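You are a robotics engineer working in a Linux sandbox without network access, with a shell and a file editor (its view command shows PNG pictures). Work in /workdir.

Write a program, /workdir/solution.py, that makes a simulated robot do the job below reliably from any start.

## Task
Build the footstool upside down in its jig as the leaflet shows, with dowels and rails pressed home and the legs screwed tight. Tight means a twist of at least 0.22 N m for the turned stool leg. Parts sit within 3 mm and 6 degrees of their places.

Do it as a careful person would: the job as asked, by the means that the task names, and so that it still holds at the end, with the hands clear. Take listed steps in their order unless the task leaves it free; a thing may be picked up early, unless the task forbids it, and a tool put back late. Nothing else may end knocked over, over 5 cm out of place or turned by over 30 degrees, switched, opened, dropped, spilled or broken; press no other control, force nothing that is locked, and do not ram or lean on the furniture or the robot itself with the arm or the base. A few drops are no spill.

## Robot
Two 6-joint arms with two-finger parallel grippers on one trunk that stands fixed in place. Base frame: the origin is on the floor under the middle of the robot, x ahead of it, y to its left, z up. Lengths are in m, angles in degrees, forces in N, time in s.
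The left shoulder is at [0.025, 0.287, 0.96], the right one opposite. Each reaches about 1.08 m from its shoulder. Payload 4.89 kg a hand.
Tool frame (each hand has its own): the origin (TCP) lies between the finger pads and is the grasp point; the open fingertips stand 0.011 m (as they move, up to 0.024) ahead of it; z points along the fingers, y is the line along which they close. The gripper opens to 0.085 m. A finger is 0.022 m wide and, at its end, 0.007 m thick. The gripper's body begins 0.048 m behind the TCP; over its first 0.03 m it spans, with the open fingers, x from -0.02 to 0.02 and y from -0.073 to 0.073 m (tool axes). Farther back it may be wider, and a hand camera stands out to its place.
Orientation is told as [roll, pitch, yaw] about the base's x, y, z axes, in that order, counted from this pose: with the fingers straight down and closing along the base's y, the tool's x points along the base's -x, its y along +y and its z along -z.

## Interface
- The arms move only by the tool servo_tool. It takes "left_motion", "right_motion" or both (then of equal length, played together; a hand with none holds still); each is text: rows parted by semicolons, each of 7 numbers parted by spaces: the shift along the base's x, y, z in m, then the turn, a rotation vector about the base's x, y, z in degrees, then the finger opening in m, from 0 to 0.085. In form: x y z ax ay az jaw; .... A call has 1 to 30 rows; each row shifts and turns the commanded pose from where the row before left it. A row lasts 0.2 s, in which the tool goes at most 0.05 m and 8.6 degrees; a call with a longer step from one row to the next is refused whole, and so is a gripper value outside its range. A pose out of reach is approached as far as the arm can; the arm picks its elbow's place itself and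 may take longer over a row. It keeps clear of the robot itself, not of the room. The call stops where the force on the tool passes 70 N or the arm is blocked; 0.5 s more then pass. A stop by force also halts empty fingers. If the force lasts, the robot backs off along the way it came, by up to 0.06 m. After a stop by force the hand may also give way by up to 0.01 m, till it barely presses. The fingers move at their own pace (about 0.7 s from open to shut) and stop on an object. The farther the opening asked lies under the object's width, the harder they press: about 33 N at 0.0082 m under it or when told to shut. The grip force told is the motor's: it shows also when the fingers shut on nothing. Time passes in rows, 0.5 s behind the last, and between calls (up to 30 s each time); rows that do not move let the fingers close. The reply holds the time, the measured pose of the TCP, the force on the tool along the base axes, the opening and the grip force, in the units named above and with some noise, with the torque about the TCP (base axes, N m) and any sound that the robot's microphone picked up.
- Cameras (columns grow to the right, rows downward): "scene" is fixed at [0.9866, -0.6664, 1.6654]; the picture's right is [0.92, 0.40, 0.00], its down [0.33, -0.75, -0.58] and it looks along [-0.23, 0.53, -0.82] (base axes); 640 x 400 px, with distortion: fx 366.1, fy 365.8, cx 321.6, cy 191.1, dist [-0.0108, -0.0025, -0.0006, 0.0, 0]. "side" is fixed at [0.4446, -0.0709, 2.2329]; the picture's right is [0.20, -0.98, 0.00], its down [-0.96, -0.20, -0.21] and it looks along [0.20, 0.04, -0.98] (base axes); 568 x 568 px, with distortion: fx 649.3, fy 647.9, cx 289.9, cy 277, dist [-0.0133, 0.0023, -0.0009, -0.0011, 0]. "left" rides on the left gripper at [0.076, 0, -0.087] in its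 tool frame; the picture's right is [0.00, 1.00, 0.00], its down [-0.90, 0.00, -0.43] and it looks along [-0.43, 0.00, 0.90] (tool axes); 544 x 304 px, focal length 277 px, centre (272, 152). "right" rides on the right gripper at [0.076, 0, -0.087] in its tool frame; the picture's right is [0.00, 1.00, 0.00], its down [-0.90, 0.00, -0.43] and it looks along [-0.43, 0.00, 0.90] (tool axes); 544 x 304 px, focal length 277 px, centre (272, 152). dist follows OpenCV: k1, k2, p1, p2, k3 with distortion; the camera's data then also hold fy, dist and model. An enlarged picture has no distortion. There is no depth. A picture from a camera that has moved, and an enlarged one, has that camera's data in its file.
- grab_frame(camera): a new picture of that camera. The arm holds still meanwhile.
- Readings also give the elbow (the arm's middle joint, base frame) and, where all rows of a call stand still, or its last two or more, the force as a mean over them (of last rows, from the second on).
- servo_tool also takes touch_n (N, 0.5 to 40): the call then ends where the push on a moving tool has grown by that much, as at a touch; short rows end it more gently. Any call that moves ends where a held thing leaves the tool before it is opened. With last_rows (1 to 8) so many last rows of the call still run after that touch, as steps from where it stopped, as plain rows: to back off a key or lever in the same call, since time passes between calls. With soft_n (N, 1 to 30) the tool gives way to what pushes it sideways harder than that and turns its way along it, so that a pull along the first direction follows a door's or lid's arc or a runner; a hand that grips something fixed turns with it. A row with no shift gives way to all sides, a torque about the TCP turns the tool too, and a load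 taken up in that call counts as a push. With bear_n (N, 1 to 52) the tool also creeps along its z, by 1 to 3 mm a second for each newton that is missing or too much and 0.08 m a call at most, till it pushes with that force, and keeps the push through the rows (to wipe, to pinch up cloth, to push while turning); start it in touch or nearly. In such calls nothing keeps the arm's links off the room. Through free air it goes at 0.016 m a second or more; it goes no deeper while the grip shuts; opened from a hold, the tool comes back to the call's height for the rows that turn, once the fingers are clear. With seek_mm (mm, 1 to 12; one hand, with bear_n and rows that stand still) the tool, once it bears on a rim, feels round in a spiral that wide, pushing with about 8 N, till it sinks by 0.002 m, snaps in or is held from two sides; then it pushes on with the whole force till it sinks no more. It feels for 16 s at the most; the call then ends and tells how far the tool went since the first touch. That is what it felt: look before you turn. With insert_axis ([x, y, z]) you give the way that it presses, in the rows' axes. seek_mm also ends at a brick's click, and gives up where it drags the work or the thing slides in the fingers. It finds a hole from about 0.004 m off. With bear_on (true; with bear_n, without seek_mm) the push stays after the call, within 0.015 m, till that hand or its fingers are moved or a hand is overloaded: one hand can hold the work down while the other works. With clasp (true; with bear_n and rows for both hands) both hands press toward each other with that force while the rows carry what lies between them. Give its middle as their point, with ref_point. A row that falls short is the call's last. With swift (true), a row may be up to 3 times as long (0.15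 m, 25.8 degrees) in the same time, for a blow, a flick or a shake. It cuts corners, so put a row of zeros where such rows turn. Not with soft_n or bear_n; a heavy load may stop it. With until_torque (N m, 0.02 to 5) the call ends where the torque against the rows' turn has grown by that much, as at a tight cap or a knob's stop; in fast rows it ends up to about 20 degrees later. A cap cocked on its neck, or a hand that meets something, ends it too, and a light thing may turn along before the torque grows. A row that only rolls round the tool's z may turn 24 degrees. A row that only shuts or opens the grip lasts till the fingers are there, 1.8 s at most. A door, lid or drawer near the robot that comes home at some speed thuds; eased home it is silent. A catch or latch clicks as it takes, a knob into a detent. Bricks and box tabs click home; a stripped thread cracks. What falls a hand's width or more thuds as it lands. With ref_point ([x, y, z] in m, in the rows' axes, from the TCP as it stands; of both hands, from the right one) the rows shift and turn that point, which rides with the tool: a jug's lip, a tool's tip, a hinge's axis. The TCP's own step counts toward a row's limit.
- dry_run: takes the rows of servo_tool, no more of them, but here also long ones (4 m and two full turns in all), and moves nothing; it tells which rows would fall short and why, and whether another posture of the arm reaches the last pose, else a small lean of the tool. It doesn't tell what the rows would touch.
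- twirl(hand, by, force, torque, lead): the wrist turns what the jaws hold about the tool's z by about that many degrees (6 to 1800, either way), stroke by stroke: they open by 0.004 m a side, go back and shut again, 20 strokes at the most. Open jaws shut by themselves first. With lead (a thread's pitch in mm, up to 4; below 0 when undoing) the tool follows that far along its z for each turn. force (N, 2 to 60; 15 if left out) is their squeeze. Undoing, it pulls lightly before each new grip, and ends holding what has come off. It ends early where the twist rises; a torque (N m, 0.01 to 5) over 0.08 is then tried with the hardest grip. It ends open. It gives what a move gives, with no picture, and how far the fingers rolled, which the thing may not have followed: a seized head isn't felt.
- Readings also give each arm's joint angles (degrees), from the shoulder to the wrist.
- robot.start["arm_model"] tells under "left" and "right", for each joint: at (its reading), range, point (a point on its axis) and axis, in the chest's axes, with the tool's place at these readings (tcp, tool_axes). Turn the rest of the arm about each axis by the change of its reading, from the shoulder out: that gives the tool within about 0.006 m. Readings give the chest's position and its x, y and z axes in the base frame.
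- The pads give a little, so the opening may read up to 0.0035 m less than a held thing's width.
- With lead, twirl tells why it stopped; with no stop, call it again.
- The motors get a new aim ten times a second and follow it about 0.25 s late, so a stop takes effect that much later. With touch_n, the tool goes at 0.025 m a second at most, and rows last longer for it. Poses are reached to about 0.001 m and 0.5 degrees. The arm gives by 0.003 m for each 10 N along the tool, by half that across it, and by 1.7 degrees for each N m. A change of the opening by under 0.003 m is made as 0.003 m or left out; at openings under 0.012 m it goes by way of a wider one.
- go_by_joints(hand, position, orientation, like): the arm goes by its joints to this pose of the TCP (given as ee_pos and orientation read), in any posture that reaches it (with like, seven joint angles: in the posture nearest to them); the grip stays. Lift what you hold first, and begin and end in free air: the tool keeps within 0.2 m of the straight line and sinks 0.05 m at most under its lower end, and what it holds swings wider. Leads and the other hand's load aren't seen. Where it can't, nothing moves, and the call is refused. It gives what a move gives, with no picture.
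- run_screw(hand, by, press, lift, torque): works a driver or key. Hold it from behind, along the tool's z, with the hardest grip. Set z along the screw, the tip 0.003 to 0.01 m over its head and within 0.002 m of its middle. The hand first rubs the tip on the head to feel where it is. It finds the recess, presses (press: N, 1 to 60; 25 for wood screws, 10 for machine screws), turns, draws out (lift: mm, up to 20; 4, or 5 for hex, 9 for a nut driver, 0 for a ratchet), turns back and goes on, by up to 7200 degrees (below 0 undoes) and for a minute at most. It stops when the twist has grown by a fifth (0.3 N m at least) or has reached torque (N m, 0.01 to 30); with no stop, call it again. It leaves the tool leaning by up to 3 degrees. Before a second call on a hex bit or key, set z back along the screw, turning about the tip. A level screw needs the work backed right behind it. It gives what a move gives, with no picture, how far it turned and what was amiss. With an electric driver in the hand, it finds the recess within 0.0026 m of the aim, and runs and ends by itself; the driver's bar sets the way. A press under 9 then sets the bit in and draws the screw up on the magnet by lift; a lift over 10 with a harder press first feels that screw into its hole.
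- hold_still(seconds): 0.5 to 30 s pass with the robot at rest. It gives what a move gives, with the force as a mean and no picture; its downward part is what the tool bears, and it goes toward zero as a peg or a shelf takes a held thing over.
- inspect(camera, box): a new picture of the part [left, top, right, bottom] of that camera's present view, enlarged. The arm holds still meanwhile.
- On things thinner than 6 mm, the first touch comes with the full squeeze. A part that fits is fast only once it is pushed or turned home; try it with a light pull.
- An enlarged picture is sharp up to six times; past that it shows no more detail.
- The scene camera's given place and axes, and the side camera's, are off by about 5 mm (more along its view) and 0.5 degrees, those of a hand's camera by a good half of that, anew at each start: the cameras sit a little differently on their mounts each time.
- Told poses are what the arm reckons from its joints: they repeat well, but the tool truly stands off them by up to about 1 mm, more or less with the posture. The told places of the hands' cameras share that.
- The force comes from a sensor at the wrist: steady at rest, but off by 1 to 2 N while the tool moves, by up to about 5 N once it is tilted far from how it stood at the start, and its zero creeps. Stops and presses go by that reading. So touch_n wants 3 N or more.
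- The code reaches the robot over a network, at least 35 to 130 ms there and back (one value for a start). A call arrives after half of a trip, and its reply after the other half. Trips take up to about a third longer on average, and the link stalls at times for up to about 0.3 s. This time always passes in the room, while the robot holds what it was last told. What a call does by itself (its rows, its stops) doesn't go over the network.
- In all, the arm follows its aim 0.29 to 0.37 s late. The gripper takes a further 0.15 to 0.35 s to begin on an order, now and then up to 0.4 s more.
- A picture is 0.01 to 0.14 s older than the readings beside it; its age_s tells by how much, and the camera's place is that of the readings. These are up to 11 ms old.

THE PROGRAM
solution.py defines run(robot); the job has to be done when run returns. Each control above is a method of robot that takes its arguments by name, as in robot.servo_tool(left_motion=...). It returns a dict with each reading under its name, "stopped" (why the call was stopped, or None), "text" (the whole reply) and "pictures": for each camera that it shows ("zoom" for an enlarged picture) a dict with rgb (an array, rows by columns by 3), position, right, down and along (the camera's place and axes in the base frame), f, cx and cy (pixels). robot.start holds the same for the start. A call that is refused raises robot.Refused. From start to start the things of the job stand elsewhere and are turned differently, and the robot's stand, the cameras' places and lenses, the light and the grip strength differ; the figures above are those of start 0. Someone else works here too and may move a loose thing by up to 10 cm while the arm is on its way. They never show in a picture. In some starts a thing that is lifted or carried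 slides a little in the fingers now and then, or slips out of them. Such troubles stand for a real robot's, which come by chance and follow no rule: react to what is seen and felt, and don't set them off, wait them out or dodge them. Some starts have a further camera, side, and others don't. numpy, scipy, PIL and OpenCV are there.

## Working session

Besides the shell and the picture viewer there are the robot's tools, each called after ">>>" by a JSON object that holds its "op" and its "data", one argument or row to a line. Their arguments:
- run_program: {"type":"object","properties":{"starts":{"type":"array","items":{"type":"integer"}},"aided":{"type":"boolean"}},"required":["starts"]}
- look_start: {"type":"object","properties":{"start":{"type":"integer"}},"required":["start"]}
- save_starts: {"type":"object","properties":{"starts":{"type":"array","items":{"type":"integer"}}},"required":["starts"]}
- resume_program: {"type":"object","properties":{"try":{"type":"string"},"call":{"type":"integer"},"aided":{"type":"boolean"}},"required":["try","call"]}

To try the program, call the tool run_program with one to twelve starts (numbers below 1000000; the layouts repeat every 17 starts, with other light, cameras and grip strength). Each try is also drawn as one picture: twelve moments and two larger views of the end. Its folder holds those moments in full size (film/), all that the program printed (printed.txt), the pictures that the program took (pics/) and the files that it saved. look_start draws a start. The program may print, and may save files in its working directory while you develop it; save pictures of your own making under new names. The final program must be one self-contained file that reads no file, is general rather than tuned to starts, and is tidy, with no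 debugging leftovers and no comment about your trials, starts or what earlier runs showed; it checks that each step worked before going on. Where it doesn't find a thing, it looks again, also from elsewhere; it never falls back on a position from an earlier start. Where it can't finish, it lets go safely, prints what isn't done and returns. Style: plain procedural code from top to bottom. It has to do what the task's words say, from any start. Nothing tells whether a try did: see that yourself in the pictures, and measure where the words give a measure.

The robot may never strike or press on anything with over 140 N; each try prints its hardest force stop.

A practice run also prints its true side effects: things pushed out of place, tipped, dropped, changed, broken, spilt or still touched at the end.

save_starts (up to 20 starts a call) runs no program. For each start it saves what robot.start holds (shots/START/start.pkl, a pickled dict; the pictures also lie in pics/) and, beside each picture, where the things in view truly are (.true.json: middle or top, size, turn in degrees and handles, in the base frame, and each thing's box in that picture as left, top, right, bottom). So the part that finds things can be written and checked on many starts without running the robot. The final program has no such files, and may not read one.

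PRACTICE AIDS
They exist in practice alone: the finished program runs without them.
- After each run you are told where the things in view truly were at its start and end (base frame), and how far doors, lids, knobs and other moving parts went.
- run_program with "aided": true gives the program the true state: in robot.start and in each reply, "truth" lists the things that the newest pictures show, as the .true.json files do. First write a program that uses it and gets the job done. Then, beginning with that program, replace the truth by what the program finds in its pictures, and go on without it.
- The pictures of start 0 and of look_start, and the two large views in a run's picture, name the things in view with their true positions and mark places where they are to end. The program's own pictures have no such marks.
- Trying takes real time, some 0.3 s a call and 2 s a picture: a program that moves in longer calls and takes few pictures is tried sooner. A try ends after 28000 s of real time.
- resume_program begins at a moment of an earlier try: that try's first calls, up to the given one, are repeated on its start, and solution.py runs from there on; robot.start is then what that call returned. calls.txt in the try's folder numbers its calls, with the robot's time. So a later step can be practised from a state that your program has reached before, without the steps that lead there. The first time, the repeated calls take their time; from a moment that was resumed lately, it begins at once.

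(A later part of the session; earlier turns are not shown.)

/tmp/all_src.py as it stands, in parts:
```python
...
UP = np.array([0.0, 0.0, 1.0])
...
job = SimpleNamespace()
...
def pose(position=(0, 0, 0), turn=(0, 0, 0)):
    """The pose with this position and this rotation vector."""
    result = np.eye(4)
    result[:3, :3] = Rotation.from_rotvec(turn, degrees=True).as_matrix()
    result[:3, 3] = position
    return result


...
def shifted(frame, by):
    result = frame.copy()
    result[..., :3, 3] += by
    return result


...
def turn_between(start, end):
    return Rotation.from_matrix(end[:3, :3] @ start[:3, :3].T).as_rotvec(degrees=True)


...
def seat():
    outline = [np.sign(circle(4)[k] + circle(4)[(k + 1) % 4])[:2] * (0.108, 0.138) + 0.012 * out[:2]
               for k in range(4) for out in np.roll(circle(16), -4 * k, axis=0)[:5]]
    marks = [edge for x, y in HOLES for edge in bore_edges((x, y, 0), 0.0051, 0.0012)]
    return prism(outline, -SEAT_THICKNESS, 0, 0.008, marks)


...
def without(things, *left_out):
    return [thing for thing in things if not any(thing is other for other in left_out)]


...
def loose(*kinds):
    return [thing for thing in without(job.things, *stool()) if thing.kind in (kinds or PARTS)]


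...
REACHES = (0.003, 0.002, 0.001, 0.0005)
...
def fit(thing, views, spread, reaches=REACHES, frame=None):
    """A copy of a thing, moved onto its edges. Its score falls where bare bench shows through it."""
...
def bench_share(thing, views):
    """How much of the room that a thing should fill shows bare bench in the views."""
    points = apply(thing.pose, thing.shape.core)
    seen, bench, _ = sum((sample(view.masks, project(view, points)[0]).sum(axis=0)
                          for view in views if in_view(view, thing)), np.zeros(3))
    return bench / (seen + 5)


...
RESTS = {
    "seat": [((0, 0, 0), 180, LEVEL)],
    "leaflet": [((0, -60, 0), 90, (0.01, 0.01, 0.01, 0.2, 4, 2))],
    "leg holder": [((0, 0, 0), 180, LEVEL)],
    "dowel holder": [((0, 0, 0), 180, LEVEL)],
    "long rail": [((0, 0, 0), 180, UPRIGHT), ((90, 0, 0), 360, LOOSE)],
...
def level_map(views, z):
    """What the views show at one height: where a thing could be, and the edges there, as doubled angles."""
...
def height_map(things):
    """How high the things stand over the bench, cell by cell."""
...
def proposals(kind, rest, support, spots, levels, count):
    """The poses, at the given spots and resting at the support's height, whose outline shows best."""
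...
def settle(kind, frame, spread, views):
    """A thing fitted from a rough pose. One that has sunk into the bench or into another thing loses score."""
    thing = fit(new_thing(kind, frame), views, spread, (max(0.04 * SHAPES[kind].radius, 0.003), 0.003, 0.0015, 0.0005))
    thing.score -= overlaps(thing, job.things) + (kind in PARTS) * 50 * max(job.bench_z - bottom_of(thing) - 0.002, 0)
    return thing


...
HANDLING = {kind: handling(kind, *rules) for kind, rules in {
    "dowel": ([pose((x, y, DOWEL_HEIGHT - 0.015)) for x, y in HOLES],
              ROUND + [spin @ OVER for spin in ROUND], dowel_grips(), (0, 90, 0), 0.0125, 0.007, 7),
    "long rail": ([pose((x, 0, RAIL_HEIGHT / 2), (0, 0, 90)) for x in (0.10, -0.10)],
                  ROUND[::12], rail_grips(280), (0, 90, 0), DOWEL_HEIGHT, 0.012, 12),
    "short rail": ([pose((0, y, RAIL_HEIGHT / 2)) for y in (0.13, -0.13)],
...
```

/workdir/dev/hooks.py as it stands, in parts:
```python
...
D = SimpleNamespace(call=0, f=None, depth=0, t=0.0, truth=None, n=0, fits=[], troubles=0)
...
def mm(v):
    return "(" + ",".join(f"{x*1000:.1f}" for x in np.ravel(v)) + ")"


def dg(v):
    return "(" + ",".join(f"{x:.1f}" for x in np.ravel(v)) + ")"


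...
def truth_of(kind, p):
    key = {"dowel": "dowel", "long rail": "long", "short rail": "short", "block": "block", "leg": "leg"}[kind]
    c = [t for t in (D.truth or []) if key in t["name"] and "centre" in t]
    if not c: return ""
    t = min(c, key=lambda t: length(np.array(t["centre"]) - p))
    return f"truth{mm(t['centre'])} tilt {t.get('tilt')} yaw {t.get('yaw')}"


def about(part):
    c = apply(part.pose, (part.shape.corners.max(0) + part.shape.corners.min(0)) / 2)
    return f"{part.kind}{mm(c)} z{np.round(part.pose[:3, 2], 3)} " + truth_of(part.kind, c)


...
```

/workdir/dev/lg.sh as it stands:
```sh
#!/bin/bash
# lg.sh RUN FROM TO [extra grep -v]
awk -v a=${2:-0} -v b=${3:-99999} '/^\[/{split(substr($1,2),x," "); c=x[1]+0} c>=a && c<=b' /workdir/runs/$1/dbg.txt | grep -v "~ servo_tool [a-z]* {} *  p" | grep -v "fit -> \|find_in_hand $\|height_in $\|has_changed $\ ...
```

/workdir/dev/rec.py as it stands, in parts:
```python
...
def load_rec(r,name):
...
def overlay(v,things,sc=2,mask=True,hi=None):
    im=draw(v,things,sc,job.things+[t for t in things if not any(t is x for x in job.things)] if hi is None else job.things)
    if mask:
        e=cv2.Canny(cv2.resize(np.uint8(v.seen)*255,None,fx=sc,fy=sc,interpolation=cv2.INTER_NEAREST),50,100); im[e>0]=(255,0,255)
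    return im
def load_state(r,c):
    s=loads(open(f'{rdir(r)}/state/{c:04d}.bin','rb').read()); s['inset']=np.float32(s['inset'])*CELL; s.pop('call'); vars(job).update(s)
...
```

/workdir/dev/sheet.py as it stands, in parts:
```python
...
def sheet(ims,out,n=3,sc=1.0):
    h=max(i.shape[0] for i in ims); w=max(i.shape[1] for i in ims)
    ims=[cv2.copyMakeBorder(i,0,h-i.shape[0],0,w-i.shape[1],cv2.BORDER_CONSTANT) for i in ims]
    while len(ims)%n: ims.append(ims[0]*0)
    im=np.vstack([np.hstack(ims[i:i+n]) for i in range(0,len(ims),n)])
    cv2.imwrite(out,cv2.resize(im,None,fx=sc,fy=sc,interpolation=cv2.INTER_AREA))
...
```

View /workdir/v/a.png

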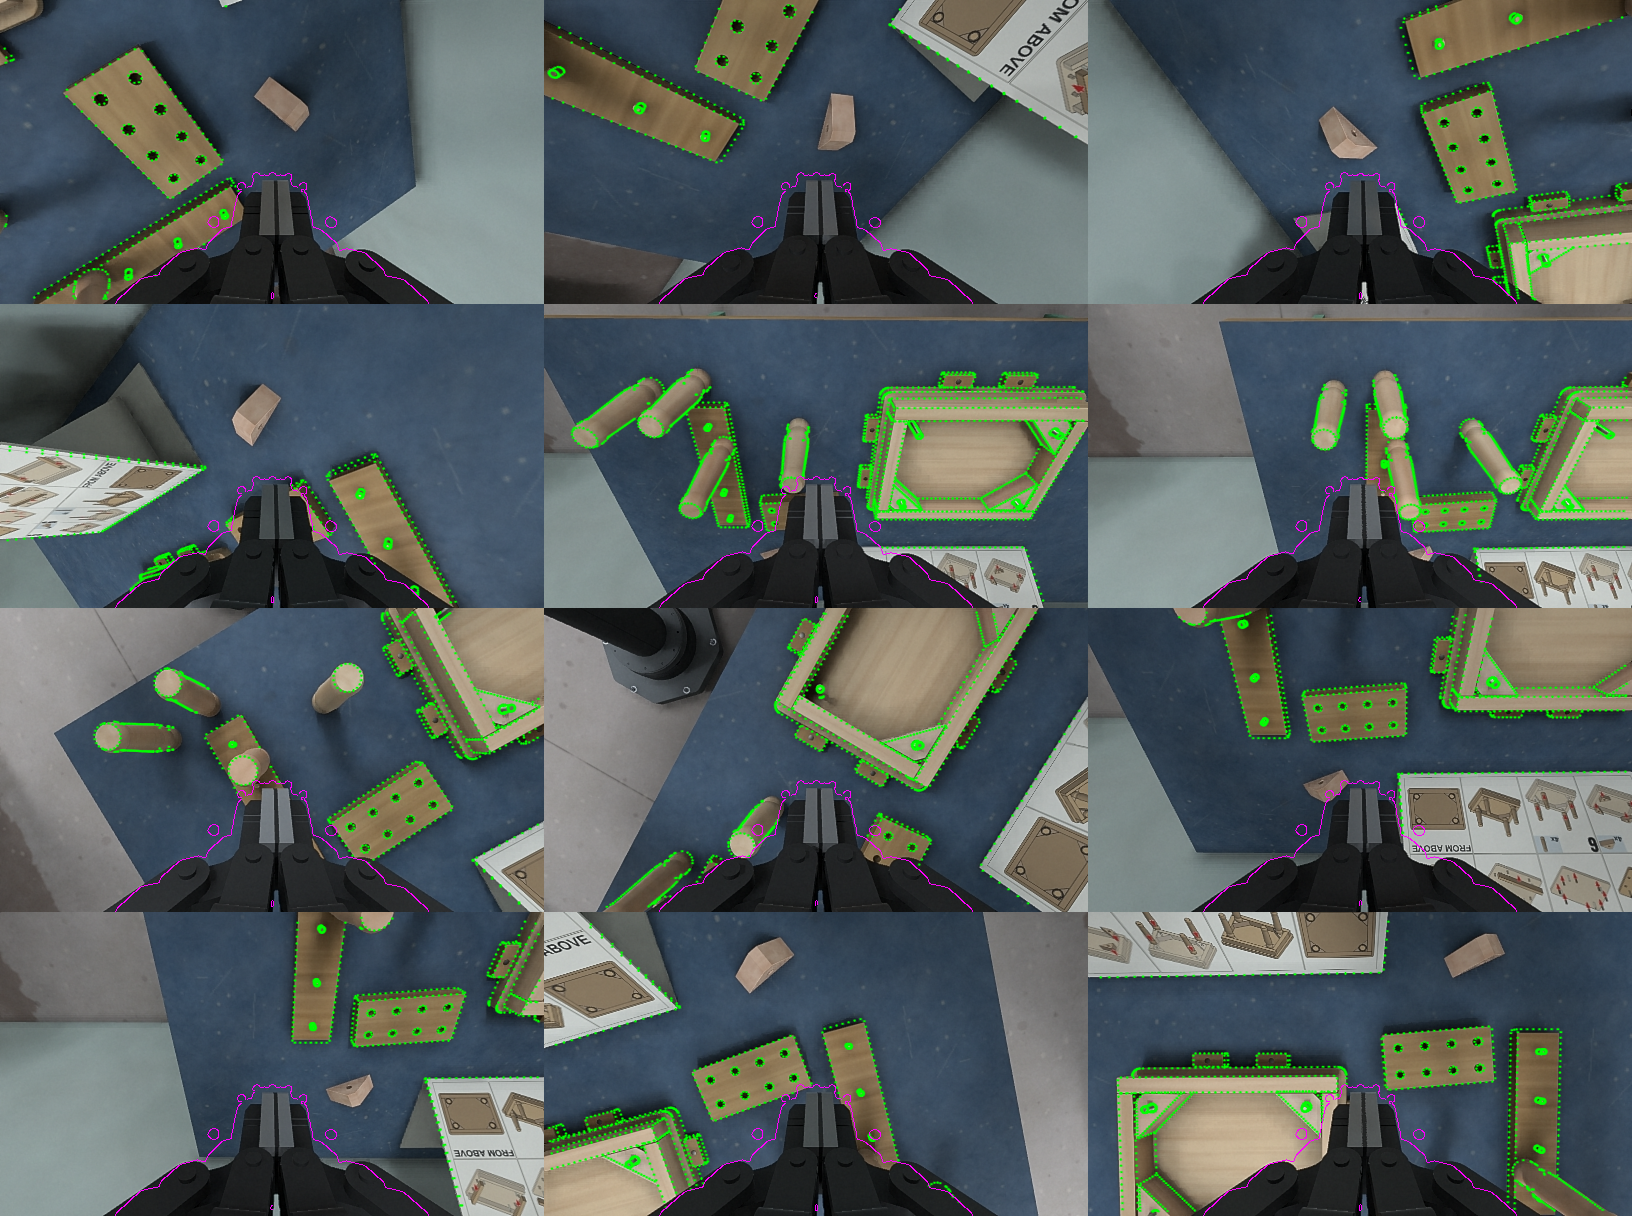

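```bash
cd /workdir/dev; export OMP_NUM_THREADS=1 OPENBLAS_NUM_THREADS=1; cat > d1.py <<'E'
from rec import *
for run,st,name in (('017_start7',699,'0732_stock'),('017_start15',690,'0722_stock')):
    load_state(run,st); inset=job.inset
    V,R=load_rec(run,name); job.inset=inset
    tr=[t for t in R['truth'] if 'block' in t['name']]
    print([(t.get('centre'),t.get('tilt'),t.get('yaw')) for t in tr])
    job.things=without(job.things,*loose('block'))
    levels = functools.lru_cache(None)(lambda z: level_map(V, z))
    for rest in RESTS['block']:
        P=proposals('block',rest,0,(height_map(job.things)<0.004)&(job.inset>0),levels,4)
        for s,f in P:
            t=settle('block',f,rest[2],V)
            print(rest[0],round(s,2),mm(f[:3,3]),'->',mm(t.pose[:3,3]),dg(turn_between(f,t.pose)),round(t.score,2),t.evidence, round(bench_share(t,V),2))
E
python d1.py
```

```text
[([0.863, 0.251, 0.774], 0, -46.0), ([0.863, 0.047, 0.774], 0, -135.0), ([1.072, -0.187, 0.758], 90, -65.0), ([0.72, 0.251, 0.774], 0, 44.0)]
(0, 0, 0) 0.2 (1216.5,360.5,755.4) -> (1216.5,360.5,755.4) (0.0,0.0,0.0) 0.0 0 0.0
(0, 0, 0) 0.17 (765.0,303.5,755.4) -> (762.8,305.5,755.7) (-0.1,0.3,-0.5) -1.09 46 0.1
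(0, 0, 0) 0.16 (780.0,303.5,755.4) -> (777.3,305.5,755.5) (-0.2,0.3,-0.3) -1.08 43 0.1
(0, 0, 0) 0.16 (814.5,303.5,755.4) -> (813.0,305.5,755.7) (0.2,0.2,-0.3) -1.07 43 0.1
(90, 0, 0) 0.41 (915.0,146.0,754.1) -> (915.3,150.1,746.7) (-16.8,-0.8,0.6) -2.01 226 0.16
(90, 0, 0) 0.41 (763.5,-10.0,754.1) -> (767.4,-8.3,749.3) (15.6,-1.0,-4.2) -1.86 401 0.33
(90, 0, 0) 0.38 (862.5,-8.5,754.1) -> (864.4,-4.6,747.4) (4.0,3.7,1.1) -1.75 621 0.25
(90, 0, 0) 0.38 (915.0,131.0,754.1) -> (913.7,130.3,752.8) (6.8,-1.3,4.6) -1.3 272 0.15
(-84.9, 35.2, 35.2) 0.42 (865.5,-5.5,759.7) -> (870.0,-5.3,761.4) (1.9,-3.2,-4.2) -1.23 724 0.22
(-84.9, 35.2, 35.2) 0.4 (1062.0,-164.5,759.7) -> (1063.4,-162.7,756.3) (4.2,-4.7,-9.4) -0.31 785 0.21
(-84.9, 35.2, 35.2) 0.39 (763.5,-7.0,759.7) -> (764.1,-3.1,757.7) (6.0,4.1,5.3) -1.32 311 0.17
(-84.9, 35.2, 35.2) 0.39 (1074.0,-178.0,759.7) -> (1071.2,-183.9,760.5) (0.4,-2.4,-17.1) 0.09 806 0.16
[([0.863, 0.152, 0.773], 0, -44.0), ([0.863, -0.053, 0.774], 0, -135.0), ([1.013, -0.097, 0.758], 90, 101.0), ([0.719, 0.151, 0.774], 0, 45.0)]
(0, 0, 0) 0.21 (1159.5,356.0,755.5) -> (1159.2,356.0,755.4) (-0.3,0.2,-1.3) -0.2 105 0.2
(0, 0, 0) 0.21 (1173.0,365.0,755.5) -> (1174.0,366.2,756.0) (0.2,0.4,-1.4) -0.41 86 0.22
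(0, 0, 0) 0.21 (1186.5,372.5,755.5) -> (1193.8,371.5,757.2) (2.4,-1.1,-3.7) -0.3 80 0.18
(0, 0, 0) 0.2 (1288.5,347.0,755.5) -> (1288.5,347.0,755.5) (0.0,0.0,0.0) 0.0 0 0.0
(90, 0, 0) 0.39 (774.0,-104.5,754.2) -> (775.8,-102.7,753.8) (-0.9,-1.7,2.3) -1.34 398 0.24
(90, 0, 0) 0.38 (799.5,-104.5,754.2) -> (802.1,-103.1,753.0) (-0.4,-0.3,-0.9) -1.23 507 0.19
(90, 0, 0) 0.37 (915.0,47.0,754.2) -> (914.8,52.8,753.3) (-5.5,-3.2,1.8) -1.32 425 0.19
(90, 0, 0) 0.36 (915.0,123.5,754.2) -> (914.3,122.9,750.9) (11.3,1.2,3.7) -1.59 259 0.18
(-84.9, 35.2, 35.2) 0.44 (742.5,200.0,759.8) -> (743.3,195.5,758.3) (4.8,3.9,3.0) -1.2 74 0.1
(-84.9, 35.2, 35.2) 0.43 (828.0,200.0,759.8) -> (825.8,202.0,763.3) (1.8,4.4,2.5) -1.29 151 0.2
(-84.9, 35.2, 35.2) 0.43 (849.0,200.0,759.8) -> (847.4,197.1,761.4) (-9.3,2.0,3.5) -1.28 159 0.17
(-84.9, 35.2, 35.2) 0.4 (1020.0,-104.5,759.8) -> (1014.9,-99.7,760.7) (0.2,3.6,17.5) 0.18 1171 0.07
```

```bash
cd /workdir; python - <<'E'
import re,glob,collections
S=collections.defaultdict(list)
for f in sorted(glob.glob('runs/01[67]_start*/dbg.txt')):
    ctx='';kind='dowel'
    for l in open(f):
        m=re.search(r"=== STEP (\{.*\})",l)
        if m:
            d=eval(m.group(1)); kind=next((k for k,n in zip(d,(8,2,2,4,4)) if d[k]<n),None)
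        if 'take_stock' in l: ctx='stock'
        if 'stool_views' in l: ctx='watch'
        m=re.search(r"height_in -> (\S+) \[\d+: s(\S+) f(\S+) n(\d+)",l)
        if m: S[kind,ctx,m.group(1)!='None'].append((float(m.group(2)),float(m.group(3)),int(m.group(4))))
import numpy as np
for k in sorted(S):
    a=np.array(S[k]); print(k,len(a),'score',np.percentile(a[:,0],[0,5,25,50,75,100]).round(2),'firm',np.percentile(a[:,1],[0,5,50,100]).round(2),'n',np.percentile(a[:,2],[0,50,100]))
E
W=230 dev/lg.sh 017_start7 360 410
```

```text
('block', 'stock', False) 40 score [0.2  0.27 0.34 0.36 0.37 0.41] firm [0.08 0.17 0.21 0.35] n [  88.  765. 1602.]
('block', 'stock', True) 2 score [0.41 0.41 0.42 0.42 0.42 0.43] firm [0.24 0.25 0.3  0.36] n [224. 250. 276.]
('block', 'watch', False) 2 score [0.26 0.26 0.26 0.26 0.27 0.27] firm [0.12 0.12 0.13 0.14] n [125.  129.5 134. ]
('block', 'watch', True) 92 score [0.59 0.62 0.67 0.71 0.74 0.81] firm [0.42 0.47 0.63 0.77] n [ 76.  143.5 172. ]
('dowel', 'stock', False) 8 score [0.15 0.15 0.15 0.16 0.18 0.22] firm [0.09 0.09 0.12 0.14] n [ 91.  174.5 450. ]
('dowel', 'stock', True) 15 score [0.4  0.4  0.44 0.48 0.5  0.55] firm [0.27 0.28 0.37 0.48] n [168. 176. 378.]
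('dowel', 'watch', True) 239 score [0.3  0.36 0.43 0.5  0.57 0.7 ] firm [0.22 0.44 0.6  0.96] n [13. 24. 86.]
('leg', 'stock', True) 2 score [0.7 0.7 0.7 0.7 0.7 0.7] firm [0.54 0.54 0.56 0.58] n [431.  463.5 496. ]
('leg', 'watch', False) 3 score [0.59 0.59 0.6  0.61 0.61 0.61] firm [0.52 0.53 0.65 0.65] n [78. 79. 79.]
('leg', 'watch', True) 80 score [0.52 0.55 0.59 0.62 0.65 0.71] firm [0.33 0.42 0.54 0.72] n [ 65.  130.5 168. ]
('long rail', 'stock', True) 4 score [0.72 0.72 0.72 0.76 0.8  0.82] firm [0.45 0.46 0.55 0.68] n [ 426.   437.5 1229. ]
('long rail', 'watch', False) 4 score [0.61 0.64 0.74 0.78 0.78 0.8 ] firm [0.4  0.45 0.76 0.81] n [134. 140. 142.]
('long rail', 'watch', True) 52 score [0.68 0.7  0.74 0.78 0.8  0.85] firm [0.41 0.51 0.76 0.9 ] n [101. 141. 267.]
('short rail', 'stock', False) 3 score [0.23 0.23 0.24 0.24 0.25 0.26] firm [0.1  0.1  0.13 0.13] n [213. 227. 261.]
('short rail', 'stock', True) 5 score [0.7  0.71 0.75 0.77 0.77 0.78] firm [0.52 0.52 0.59 0.6 ] n [266. 272. 276.]
('short rail', 'watch', False) 2 score [0.74 0.74 0.74 0.74 0.74 0.74] firm [0.69 0.69 0.7  0.71] n [126. 126. 126.]
('short rail', 'watch', True) 49 score [0.52 0.67 0.72 0.75 0.77 0.85] firm [0.39 0.46 0.66 0.85] n [106. 122. 204.]
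[364 t=780]   stool_views -> corr (0.0,0.0,0.0) (-0.8,0.1,0.3) seat (788.9,149.5,758.0) yaw -0.08
[364 t=780]   find_in_hand -> long rail(889.3,149.6,797.7) z[ 0.004 -0.001  1.   ] truth(890.0,149.0,798.0) tilt 0 yaw -90.0 off (1.4,-0.4,-1.0) (0.0,0.3,-0.2) [1: s0.70 f0.73 n155]
[366 t=789]   ~ left {'touch_n': 12}   p (889.6,148.4,800.4) F (-0.7,0.4,8.2) M [-0.05  0.17 -0.02] w (19.8)
[369 t=789]   stool_views -> corr (0.0,0.0,0.0) (-1.1,-0.2,0.1) seat (789.1,149.5,757.9) yaw -0.17
[369 t=789]   height_in -> (0.9) [4: s0.84 f0.86 n140]
[371 t=795] set_in -> long rail(889.1,149.2,775.8) z[ 0. -0.  1.] truth(890.0,149.0,776.0) tilt 0 yaw -90.0
[371 t=795] press long rail (0, 0) 40
[375 t=806]   ~ left {'touch_n': 40} STOP:row 29: touch ['heard: snap'] p (889.7,149.7,815.6) F (-1.6,0.3,3.8) M [-0.02  0.   -0.02] w (0.0)
[376 t=809] press long rail (np.float64(0.07), 0) 40
[379 t=819]   ~ left {'touch_n': 40} STOP:row 29: touch  p (889.9,218.6,815.6) F (-0.7,-0.2,3.1) M [-0.02  0.04  0.  ] w (0.0)
[380 t=821] press long rail (np.float64(-0.07), 0) 40
[385 t=842]   ~ left {'touch_n': 40} STOP:row 30: touch  p (889.8,78.9,815.6) F (-2.3,0.4,3.6) M [ 0.03  0.06 -0.02] w (0.0)
[388 t=855]   post_watcher -> True (647.2,84.6,870.1)
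[391 t=855]   stool_views -> corr (0.0,0.0,0.0) (-1.4,-0.6,0.3) seat (789.5,149.2,757.8) yaw -0.07
[391 t=855]   height_in -> None [4: s0.61 f0.40 n134]
[391 t=855] is_home TROUBLE the long rail is not seen in its place
[391 t=855] clear_hands 
[391 t=855] look_again (889.1,149.2,774.9)
[401 t=886]   take_stock 4
[401 t=886]     height_in -> (0.6) [4: s0.82 f0.68 n445]
[401 t=886] look_again -> missing []
   
[401 t=886] === STEP {'dowel': 8, 'long rail': 0, 'short rail': 0, 'block': 0, 'leg': 0}
[401 t=886] press long rail (0, 0) 40
[404 t=898]   ~ left {'touch_n': 40} STOP:row 29: touch  p (890.1,148.1,815.7) F (-1.1,-0.7,3.4) M [0.14 0.04 0.01] w (0.0)
[405 t=901] press long rail (np.float64(0.07), 0) 40
[408 t=911]   ~ left {'touch_n': 40} STOP:row 29: touch  p (891.4,218.8,815.5) F (-2.7,-1.4,3.7) M [0.03 0.01 0.03] w (0.0)
[409 t=913] press long rail (np.float64(-0.07), 0) 40
```

```bash
cd /workdir; grep -H "height_in -> None \[[0-9]*: s0.[5-9]" runs/01[67]_start*/dbg.txt | cut -c1-120; cd dev; export OMP_NUM_THREADS=1 OPENBLAS_NUM_THREADS=1; cat > d2.py <<'E'
from rec import *
import re,subprocess
out=subprocess.run(r'grep -H "height_in -> None \[[0-9]*: s0.[5-9]" /workdir/runs/017_start*/dbg.txt',shell=True,capture_output=True,text=True).stdout
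ims=[]
for l in out.strip().split('\n'):
    run,call=re.search(r'runs/(\w+)/dbg.txt:\[(\d+)',l).groups()
    V,R=load_rec(run,f'{int(call):04d}_height')
    place=job.places[R['extra'][0]]
    part=job.hold.part if job.hold else place.part
    goal=job.seat.pose@place.local
    F=[]
    bel=part.pose
    for h in np.arange(0.001, HANDLING[place.kind].engaged + 0.004, 0.004):
        part.pose=shifted(goal,h*UP); t=fit(part,V,(0.0005, 0.0005, 0.003, 1, 1, 0.5), REACHES[1:]); F.append(t)
    best=max(F,key=lambda t:t.score+0.3*t.firmness)
    print(run,call,place.kind,'hold' if job.hold else '',mm(best.pose[:3,3]-goal[:3,3]),dg(turn_between(goal,best.pose)),round(best.score,2),'truth',truth_of.__call__ and None)
    D.truth=R['truth']; print('    ',about(best))
    part.pose=best.pose
    ims+=[overlay(v,[part],1) for v in V][:3]
    ims+=[ims[-1]*0]*(-len(ims)%3)
sheet(ims,'/workdir/v/a.png',3)
E
python d2.py
```

```text
runs/016_start9/dbg.txt:[764 t=1600 cpu=65]   height_in -> None [3: s0.61 f0.65 n79]
runs/017_start0/dbg.txt:[952 t=2326 cpu=130]   height_in -> None [3: s0.61 f0.65 n78]
runs/017_start10/dbg.txt:[979 t=2403 cpu=107]   height_in -> None [3: s0.59 f0.52 n79]
runs/017_start12/dbg.txt:[559 t=1345 cpu=87]   height_in -> None [4: s0.74 f0.69 n126]
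runs/017_start12/dbg.txt:[573 t=1364 cpu=88]   height_in -> None [4: s0.74 f0.71 n126]
runs/017_start15/dbg.txt:[449 t=1060 cpu=106]   height_in -> None [4: s0.78 f0.73 n142]
runs/017_start7/dbg.txt:[391 t=855 cpu=77]   height_in -> None [4: s0.61 f0.40 n134]
runs/017_start7/dbg.txt:[444 t=993 cpu=80]   height_in -> None [4: s0.78 f0.80 n141]
runs/017_start7/dbg.txt:[458 t=1010 cpu=81]   height_in -> None [4: s0.80 f0.81 n139]
017_start0 952 leg hold (-1.4,0.6,2.4) (1.1,-0.4,-0.0) 0.61 truth None
     leg(721.1,-100.1,865.8) z[-0.008 -0.019  1.   ] 
017_start10 979 leg hold (-0.5,0.8,2.4) (0.9,0.1,-0.0) 0.59 truth None
     leg(718.3,-149.1,866.5) z[ 0.001 -0.016  1.   ] 
017_start12 559 short rail hold (0.9,1.3,0.5) (3.0,-0.4,-0.4) 0.74 truth None
     short rail(791.9,-178.3,775.9) z[-0.007 -0.053  0.999] truth(791.0,-180.0,776.0) tilt 0 yaw 90.0
017_start12 573 short rail hold (0.8,1.2,0.6) (2.9,-0.4,-0.3) 0.74 truth None
     short rail(791.2,-178.4,776.0) z[-0.008 -0.051  0.999] truth(791.0,-180.0,776.0) tilt 0 yaw 90.0
017_start15 449 long rail hold (1.2,-0.1,0.1) (-0.1,-2.9,-0.1) 0.78 truth None
     long rail(691.1,47.0,775.1) z[-0.05   0.002  0.999] truth(691.0,49.0,776.0) tilt 0 yaw 90.0
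017_start7 391 long rail  (1.1,0.0,1.0) (-0.5,-5.3,0.2) 0.61 truth None
     long rail(890.6,149.1,775.7) z[-0.093  0.008  0.996] truth(891.0,149.0,775.0) tilt 0 yaw -90.0
017_start7 444 long rail hold (1.4,0.1,0.1) (-0.0,-2.9,-0.0) 0.78 truth None
     long rail(692.5,148.4,775.0) z[-0.051  0.001  0.999] truth(691.0,149.0,776.0) tilt 0 yaw -90.0
017_start7 458 long rail hold (1.3,0.2,0.2) (0.1,-2.3,0.4) 0.8 truth None
     long rail(692.6,151.0,775.1) z[-0.04  -0.003  0.999] truth(691.0,149.0,776.0) tilt 0 yaw -90.0
```

```bash
cd /workdir; W=230 dev/lg.sh 017_start8 344 368 height_in; echo;  W=230 dev/lg.sh 017_start0 408 432 height_in; echo; W=230 dev/lg.sh 017_start11 412 438 height_in; echo;  W=230 dev/lg.sh 017_start16 362 402 height_in
```

```text
[345 t=781]   stool_views -> corr (0.0,0.0,0.0) (-0.7,0.0,0.5) seat (789.8,100.1,758.1) yaw -0.04
[345 t=781] is_home -> True dowel(689.8,30.2,760.6) z[ 0. -0.  1.] truth(690.0,30.0,761.0) tilt 3 yaw 35.0
[345 t=781] === STEP {'dowel': 8, 'long rail': 0, 'short rail': 0, 'block': 0, 'leg': 0}
[345 t=781] pick left long rail(858.1,588.8,756.1) z[-0.011 -0.056  0.998] truth(860.0,587.0,757.0) tilt 0 yaw 1.0 grip(cost 0.0 tilt 0 p(-0.0,0.0,23.1) lean 0) cost 1.4 goal (889.8,100.1,775.1)
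[349 t=799]   ~ left {'touch_n': 5}   p (857.3,585.5,791.4) F (-0.1,-0.5,0.5) M [0.07 0.01 0.03] w (27.9)
[350 t=801]   ~ left {'touch_n': 5}   p (858.6,587.2,779.1) F (-0.4,-0.6,0.3) M [ 0.07 -0.07  0.01] w (27.9)
[352 t=805] pick TROUBLE the fingers did not close on the long rail
[352 t=805] clear_hands 
[353 t=808]   ~ left {'touch_n': 10}   p (858.4,585.2,828.9) F (-0.1,-0.4,-0.4) M [ 0.06 -0.01  0.  ] w (27.9)
[353 t=808] look_again (858.6,587.2,779.2)
[363 t=832]   take_stock 4
[363 t=832] look_again -> missing []
   long rail(742.8,466.1,756.8) z[-0.  0.  1.] truth(743.0,466.0,757.0) tilt 0 yaw 7.0
   short rail(826.9,402.5,756.8) z[-0.  0.  1.] truth(827.0,403.0,757.0) tilt 0 yaw -91.0
   long rail(806.4,504.6,756.8) z[ 0. -0.  1.] truth(806.0,504.0,757.0) tilt 0 yaw 0.0
[363 t=832] === STEP {'dowel': 8, 'long rail': 0, 'short rail': 0, 'block': 0, 'leg': 0}
[363 t=832] pick left long rail(742.8,466.1,756.8) z[-0.  0.  1.] truth(743.0,466.0,757.0) tilt 0 yaw 7.0 grip(cost 2.0 tilt 0 p(-50.0,0.0,23.1) lean 0) cost 3.7 goal (890.6,100.3,774.8)
[367 t=845]   ~ left {'touch_n': 5}   p (692.3,459.7,791.7) F (-0.3,-0.5,0.6) M [ 0.08 -0.06  0.04] w (27.9)
[368 t=847]   ~ left {'touch_n': 5}   p (692.0,459.5,779.6) F (-0.1,-0.7,0.9) M [ 0.09 -0.01  0.04] w (27.9)

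[410 t=961]   stool_views -> corr (0.0,0.0,0.0) (0.1,0.8,-2.0) seat (791.4,0.0,756.1) yaw 0.38
[410 t=961] is_home -> True long rail(891.4,0.7,773.1) z[-0. -0.  1.] truth(891.0,1.0,775.0) tilt 0 yaw -90.0
[410 t=961] === STEP {'dowel': 8, 'long rail': 1, 'short rail': 0, 'block': 0, 'leg': 0}
[410 t=961] pick left long rail(808.1,326.9,756.1) z[ 0. -0.  1.] truth(808.0,328.0,757.0) tilt 0 yaw -1.0 grip(cost 0.0 tilt 0 p(0.0,-0.0,23.1) lean 0) cost 1.0 goal (691.4,-0.6,773.1)
[413 t=972]   ~ left {'touch_n': 5}   p (808.5,327.0,791.4) F (-0.3,0.2,0.7) M [-0.04 -0.03  0.01] w (28.1)
[414 t=974]   ~ left {'touch_n': 5}   p (808.2,327.0,778.5) F (0.3,0.5,1.3) M [-0.07  0.03  0.02] w (28.1)
[416 t=978] pick TROUBLE the fingers did not close on the long rail
[416 t=978] clear_hands 
[417 t=982]   ~ left {'touch_n': 10}   p (808.1,326.7,829.2) F (-0.4,1.9,0.2) M [-0.27 -0.05 -0.01] w (28.1)
[417 t=982] look_again (808.2,326.9,778.7)
[427 t=1005]   take_stock 4
[427 t=1005] look_again -> missing []
   short rail(848.6,274.3,756.1) z[-0. -0.  1.] truth(848.0,275.0,757.0) tilt 0 yaw -95.0
   short rail(767.5,219.1,756.1) z[-0.  0.  1.] truth(767.0,220.0,757.0) tilt 0 yaw -95.0
   long rail(864.1,369.2,756.1) z[-0. -0.  1.] truth(864.0,370.0,757.0) tilt 0 yaw -1.0
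[427 t=1005] === STEP {'dowel': 8, 'long rail': 1, 'short rail': 0, 'block': 0, 'leg': 0}
[427 t=1005] pick left long rail(864.1,369.2,756.1) z[-0. -0.  1.] truth(864.0,370.0,757.0) tilt 0 yaw -1.0 grip(cost 0.0 tilt 0 p(0.0,-0.0,23.1) lean 0) cost 0.9 goal (691.4,0.1,774.1)
[430 t=1016]   ~ left {'touch_n': 5}   p (863.2,369.9,791.4) F (-0.1,1.9,0.4) M [-0.28 -0.01  0.01] w (28.1)
[431 t=1018]   ~ left {'touch_n': 5}   p (863.9,368.7,778.7) F (0.3,1.4,0.5) M [-0.19  0.04  0.01] w (28.1)

[412 t=909]   ~ left {'touch_n': 40} STOP:row 27: touch  p (691.9,-68.3,816.2) F (-1.8,0.1,4.3) M [ 0.01 -0.07  0.03] w (0.0)
[414 t=918]   post_watcher -> True (448.8,-63.1,871.0)
[417 t=918]   stool_views -> corr (0.0,0.0,0.0) (-0.4,-0.1,0.5) seat (790.6,0.9,757.7) yaw 0.18
[417 t=918] is_home -> True long rail(690.6,0.5,774.7) z[-0.  0.  1.] truth(691.0,0.0,775.0) tilt 0 yaw -90.0
[417 t=918] === STEP {'dowel': 8, 'long rail': 2, 'short rail': 0, 'block': 0, 'leg': 0}
[417 t=918] pick left short rail(723.8,241.9,756.7) z[ 0. -0.  1.] truth(724.0,242.0,757.0) tilt 0 yaw -70.0 grip(cost 0.8 tilt 15 p(-6.2,-0.0,22.3) lean 0) cost 2.0 goal (791.0,-129.1,774.7)
[420 t=930]   ~ left {'touch_n': 5} STOP:row 17: touch  p (716.0,239.6,793.0) F (-0.2,0.5,0.4) M [-0.14 -0.07  0.  ] w (28.1)
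[420 t=930] pick TROUBLE the fingers met something on the way
[420 t=930] clear_hands 
[421 t=933]   ~ left {'touch_n': 10}   p (703.5,235.1,841.4) F (-0.2,0.4,-0.8) M [-0.08 -0.06 -0.01] w (28.1)
[421 t=933] look_again (718.3,240.4,779.1)
[430 t=954]   take_stock 4
[430 t=954] look_again -> missing []
   short rail(911.2,250.5,756.7) z[-0. -0.  1.] truth(911.0,250.0,757.0) tilt 0 yaw -130.0
   short rail(773.8,223.2,756.7) z[-0.  0.  1.] truth(774.0,223.0,757.0) tilt 0 yaw -72.0
[430 t=954] === STEP {'dowel': 8, 'long rail': 2, 'short rail': 0, 'block': 0, 'leg': 0}
[430 t=954] pick left short rail(773.8,223.2,756.7) z[-0.  0.  1.] truth(774.0,223.0,757.0) tilt 0 yaw -72.0 grip(cost 0.8 tilt 15 p(-6.2,-0.0,22.3) lean 0) cost 1.9 goal (791.1,-129.7,775.1)
[434 t=969]   ~ left {'touch_n': 5}   p (766.0,221.3,790.9) F (-0.7,0.6,0.1) M [-0.13 -0.12 -0.01] w (28.1)
[435 t=971]   ~ left {'touch_n': 5}   p (768.4,221.4,779.6) F (-0.4,0.7,0.4) M [-0.13 -0.05 -0.01] w (28.1)
[437 t=975] pick -> width (19.9) look s0.70 n35 moved (0.5,1.0,0.0)
[437 t=975] set_in short rail (791.1,-129.7,775.1)

[363 t=875]   ~ right {'touch_n': 40} STOP:row 30: touch ['heard: snap'] p (804.1,-128.5,798.6) F (-1.8,-0.1,7.1) M [-0.05  0.13 -0.01] w (0.0)
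[364 t=877]   post_watcher -> True (733.9,112.6,876.3)
[366 t=877]   stool_views -> corr (0.0,0.0,0.0) (0.2,0.5,0.1) seat (840.5,0.0,758.0) yaw 0.21
[366 t=877] is_home -> True dowel(800.9,-130.1,760.5) z[-0. -0.  1.] truth(801.0,-130.0,760.0) tilt 2 yaw -47.0
[366 t=877] === STEP {'dowel': 7, 'long rail': 0, 'short rail': 0, 'block': 0, 'leg': 0}
[366 t=877] plan_regrip 
[366 t=877] pick left dowel(995.8,28.0,745.5) z[ 1.    -0.026 -0.   ] truth(997.0,26.0,745.0) tilt 90 yaw 88.0 grip(cost 4.5 tilt 60 p(-23.2,-0.0,12.1) lean 0) cost 10.5 goal (840.5,0.0,773.0)
[369 t=890]   ~ left {'touch_n': 5}   p (976.7,26.0,779.0) F (-0.4,1.2,0.1) M [-0.16 -0.01 -0.08] w (18.0)
[370 t=891]   ~ left {'touch_n': 5} STOP:row 3: touch  p (977.9,25.9,778.0) F (1.8,0.8,-0.4) M [-0.14 -0.14 -0.11] w (18.0)
[370 t=891] pick TROUBLE the fingers met something on the way
[370 t=891] clear_hands 
[371 t=894]   ~ left {'touch_n': 10}   p (952.5,26.6,821.2) F (-0.1,1.0,-0.3) M [-0.11  0.   -0.08] w (18.0)
[371 t=894] look_again (983.6,26.5,768.8)
[380 t=917]   take_stock 4
[380 t=917] look_again -> missing []
   dowel(995.8,25.2,745.5) z[-0.999  0.04   0.   ] truth(997.0,26.0,745.0) tilt 90 yaw 88.0
[380 t=917] === STEP {'dowel': 7, 'long rail': 0, 'short rail': 0, 'block': 0, 'leg': 0}
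[380 t=917] plan_regrip 
[380 t=917] pick left dowel(995.8,25.2,745.5) z[-0.999  0.04   0.   ] truth(997.0,26.0,745.0) tilt 90 yaw 88.0 grip(cost 4.5 tilt 60 p(-23.2,-0.0,12.1) lean 0) cost 13.5 goal (839.9,-0.5,773.0)
[384 t=933]   ~ left {'touch_n': 5} STOP:row 18: touch  p (977.9,25.4,778.6) F (-1.1,1.8,0.9) M [-0.25 -0.04 -0.13] w (18.0)
[384 t=933] pick TROUBLE the fingers met something on the way
[384 t=933] clear_hands 
[385 t=937]   ~ left {'touch_n': 10}   p (952.2,25.0,821.2) F (-0.7,1.5,0.4) M [-0.21 -0.02 -0.13] w (18.0)
[385 t=937] look_again (983.6,26.3,768.8)
[393 t=954]   take_stock 4
[393 t=954] look_again -> missing []
   dowel(995.3,25.2,745.5) z[-0.999  0.042 -0.   ] truth(997.0,26.0,745.0) tilt 90 yaw 88.0
[393 t=954] === STEP {'dowel': 7, 'long rail': 0, 'short rail': 0, 'block': 0, 'leg': 0}
[393 t=954] plan_regrip 
[393 t=954] pick left dowel(995.3,25.2,745.5) z[-0.999  0.042 -0.   ] truth(997.0,26.0,745.0) tilt 90 yaw 88.0 grip(cost 4.5 tilt 60 p(-23.2,-0.0,12.1) lean 0) cost 16.6 goal (839.9,-0.7,773.1)
[397 t=969]   ~ left {'touch_n': 5}   p (976.5,25.6,778.5) F (-1.4,0.6,0.4) M [-0.09 -0.11 -0.04] w (18.0)
[398 t=971]   ~ left {'touch_n': 5} STOP:row 4: touch  p (983.2,27.4,769.2) F (0.3,0.9,1.1) M [-0.17 -0.06 -0.09] w (18.0)
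[400 t=975] pick -> width (10.0) look s0.63 n32 moved (0.0,0.9,0.0)
[400 t=975] put_down (839.9,-0.7,773.1)
```

```bash
cd /workdir; W=230 dev/lg.sh 017_start10 640 700 'height_in -> None\|touch_n.: 5'; cd dev; export OMP_NUM_THREADS=1 OPENBLAS_NUM_THREADS=1; python rec.py 017_start10 0668_hand
```

```text
[640 t=1504]   post_watcher -> True (894.4,150.0,960.4)
[642 t=1504]   stool_views -> corr (0.0,0.0,0.0) (-0.3,-0.1,0.5) seat (791.1,-49.6,757.9) yaw 0.45
[642 t=1504]   height_in -> (0.0) [7: s0.77 f0.77 n143]
[642 t=1504] is_home -> True block(718.0,52.2,773.4) z[0. 0. 1.] truth(719.0,52.0,774.0) tilt 0 yaw 44.0
[642 t=1504] === STEP {'dowel': 8, 'long rail': 2, 'short rail': 2, 'block': 3, 'leg': 0}
[642 t=1504] pick right block(737.6,-403.7,755.4) z[-0. -0.  1.] truth(738.0,-402.0,756.0) tilt 0 yaw 174.0 grip(cost 0.0 tilt 0 p(0.0,3.3,26.5) lean 0) cost 1.7 goal (721.9,-150.1,773.4)
[648 t=1521]   ~ right {} STOP:row 4: the held thing left the tool; the commanded pose is now the measured one  p (738.3,-402.3,802.4) F (-0.6,0.4,0.0) M [-0.03 -0.07  0.  ] w (17.0)
[648 t=1521] pick TROUBLE a block slipped out of the fingers
[648 t=1521] clear_hands 
[648 t=1521] look_again (738.6,-399.1,775.6)
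[657 t=1542]   take_stock 4
[657 t=1542] look_again -> missing []
   leg(811.8,-537.1,814.9) z[-0.  0.  1.] 
   leg(655.7,-448.0,814.9) z[0. 0. 1.] 
   block(737.2,-420.2,755.4) z[-0.  0.  1.] truth(737.0,-420.0,756.0) tilt 0 yaw 174.0
[657 t=1542] === STEP {'dowel': 8, 'long rail': 2, 'short rail': 2, 'block': 3, 'leg': 0}
[657 t=1542] pick right block(737.2,-420.2,755.4) z[-0.  0.  1.] truth(737.0,-420.0,756.0) tilt 0 yaw 174.0 grip(cost 3.0 tilt 0 p(0.0,3.3,26.5) lean 12) cost 4.8 goal (720.7,-149.8,773.4)
[663 t=1557] pick -> width (36.9) look s0.71 n118 moved (0.3,0.2,0.2)
[663 t=1557] set_in block (720.7,-149.8,773.4)
[666 t=1569]   post_watcher -> True (785.5,91.8,909.8)
[668 t=1569]   stool_views -> corr (0.0,0.0,0.0) (0.4,0.4,0.1) seat (790.6,-49.1,757.6) yaw 0.05
[668 t=1569]   find_in_hand TROUBLE the block has turned in the fingers
[668 t=1569] set_in TROUBLE the block has turned in the fingers
[668 t=1569] clear_hands 
[669 t=1572]   put_down (737.7,-418.8,755.1)
[672 t=1582]     ~ right {'touch_n': 4} STOP:row 18: touch  p (738.9,-416.4,782.0) F (1.2,0.3,1.7) M [ 0.    0.17 -0.01] w (36.9)
[674 t=1585] look_again (718.2,-152.5,858.1)
[683 t=1608]   take_stock 4
[683 t=1608] look_again -> missing []
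   
[683 t=1608] === STEP {'dowel': 8, 'long rail': 2, 'short rail': 2, 'block': 3, 'leg': 0}
[683 t=1608] pick right block(737.1,-420.2,755.4) z[-0.  0.  1.] truth(738.0,-421.0,756.0) tilt 0 yaw 174.0 grip(cost 3.0 tilt 0 p(0.0,3.3,26.5) lean 12) cost 6.3 goal (720.7,-149.6,773.2)
[689 t=1625] pick -> width (36.9) look s0.69 n115 moved (0.5,0.2,0.2)
[689 t=1625] set_in block (720.7,-149.6,773.2)
[692 t=1637]   post_watcher -> True (785.6,92.6,910.0)
[694 t=1637]   stool_views -> corr (0.0,0.0,0.0) (0.5,0.2,0.2) seat (791.0,-49.3,757.7) yaw -0.05
[694 t=1637]   find_in_hand -> block(719.1,-152.3,830.6) z[-0.002  0.002  1.   ] truth(719.0,-151.0,830.0) tilt 7 yaw 135.0 off (0.7,0.2,-0.5) (0.0,0.4,0.1) [20: s0.38 f0.39 n162]
[698 t=1641]   stool_views -> corr (0.0,0.0,0.0) (0.5,0.1,0.2) seat (790.9,-49.3,757.7) yaw -0.08
[698 t=1641]   find_in_hand -> block(718.5,-150.7,820.9) z[-0.001  0.001  1.   ] truth(719.0,-150.0,820.0) tilt 7 yaw 135.0 off (0.4,0.3,-0.8) (0.0,0.4,0.1) [20: s0.39 f0.41 n162]
```

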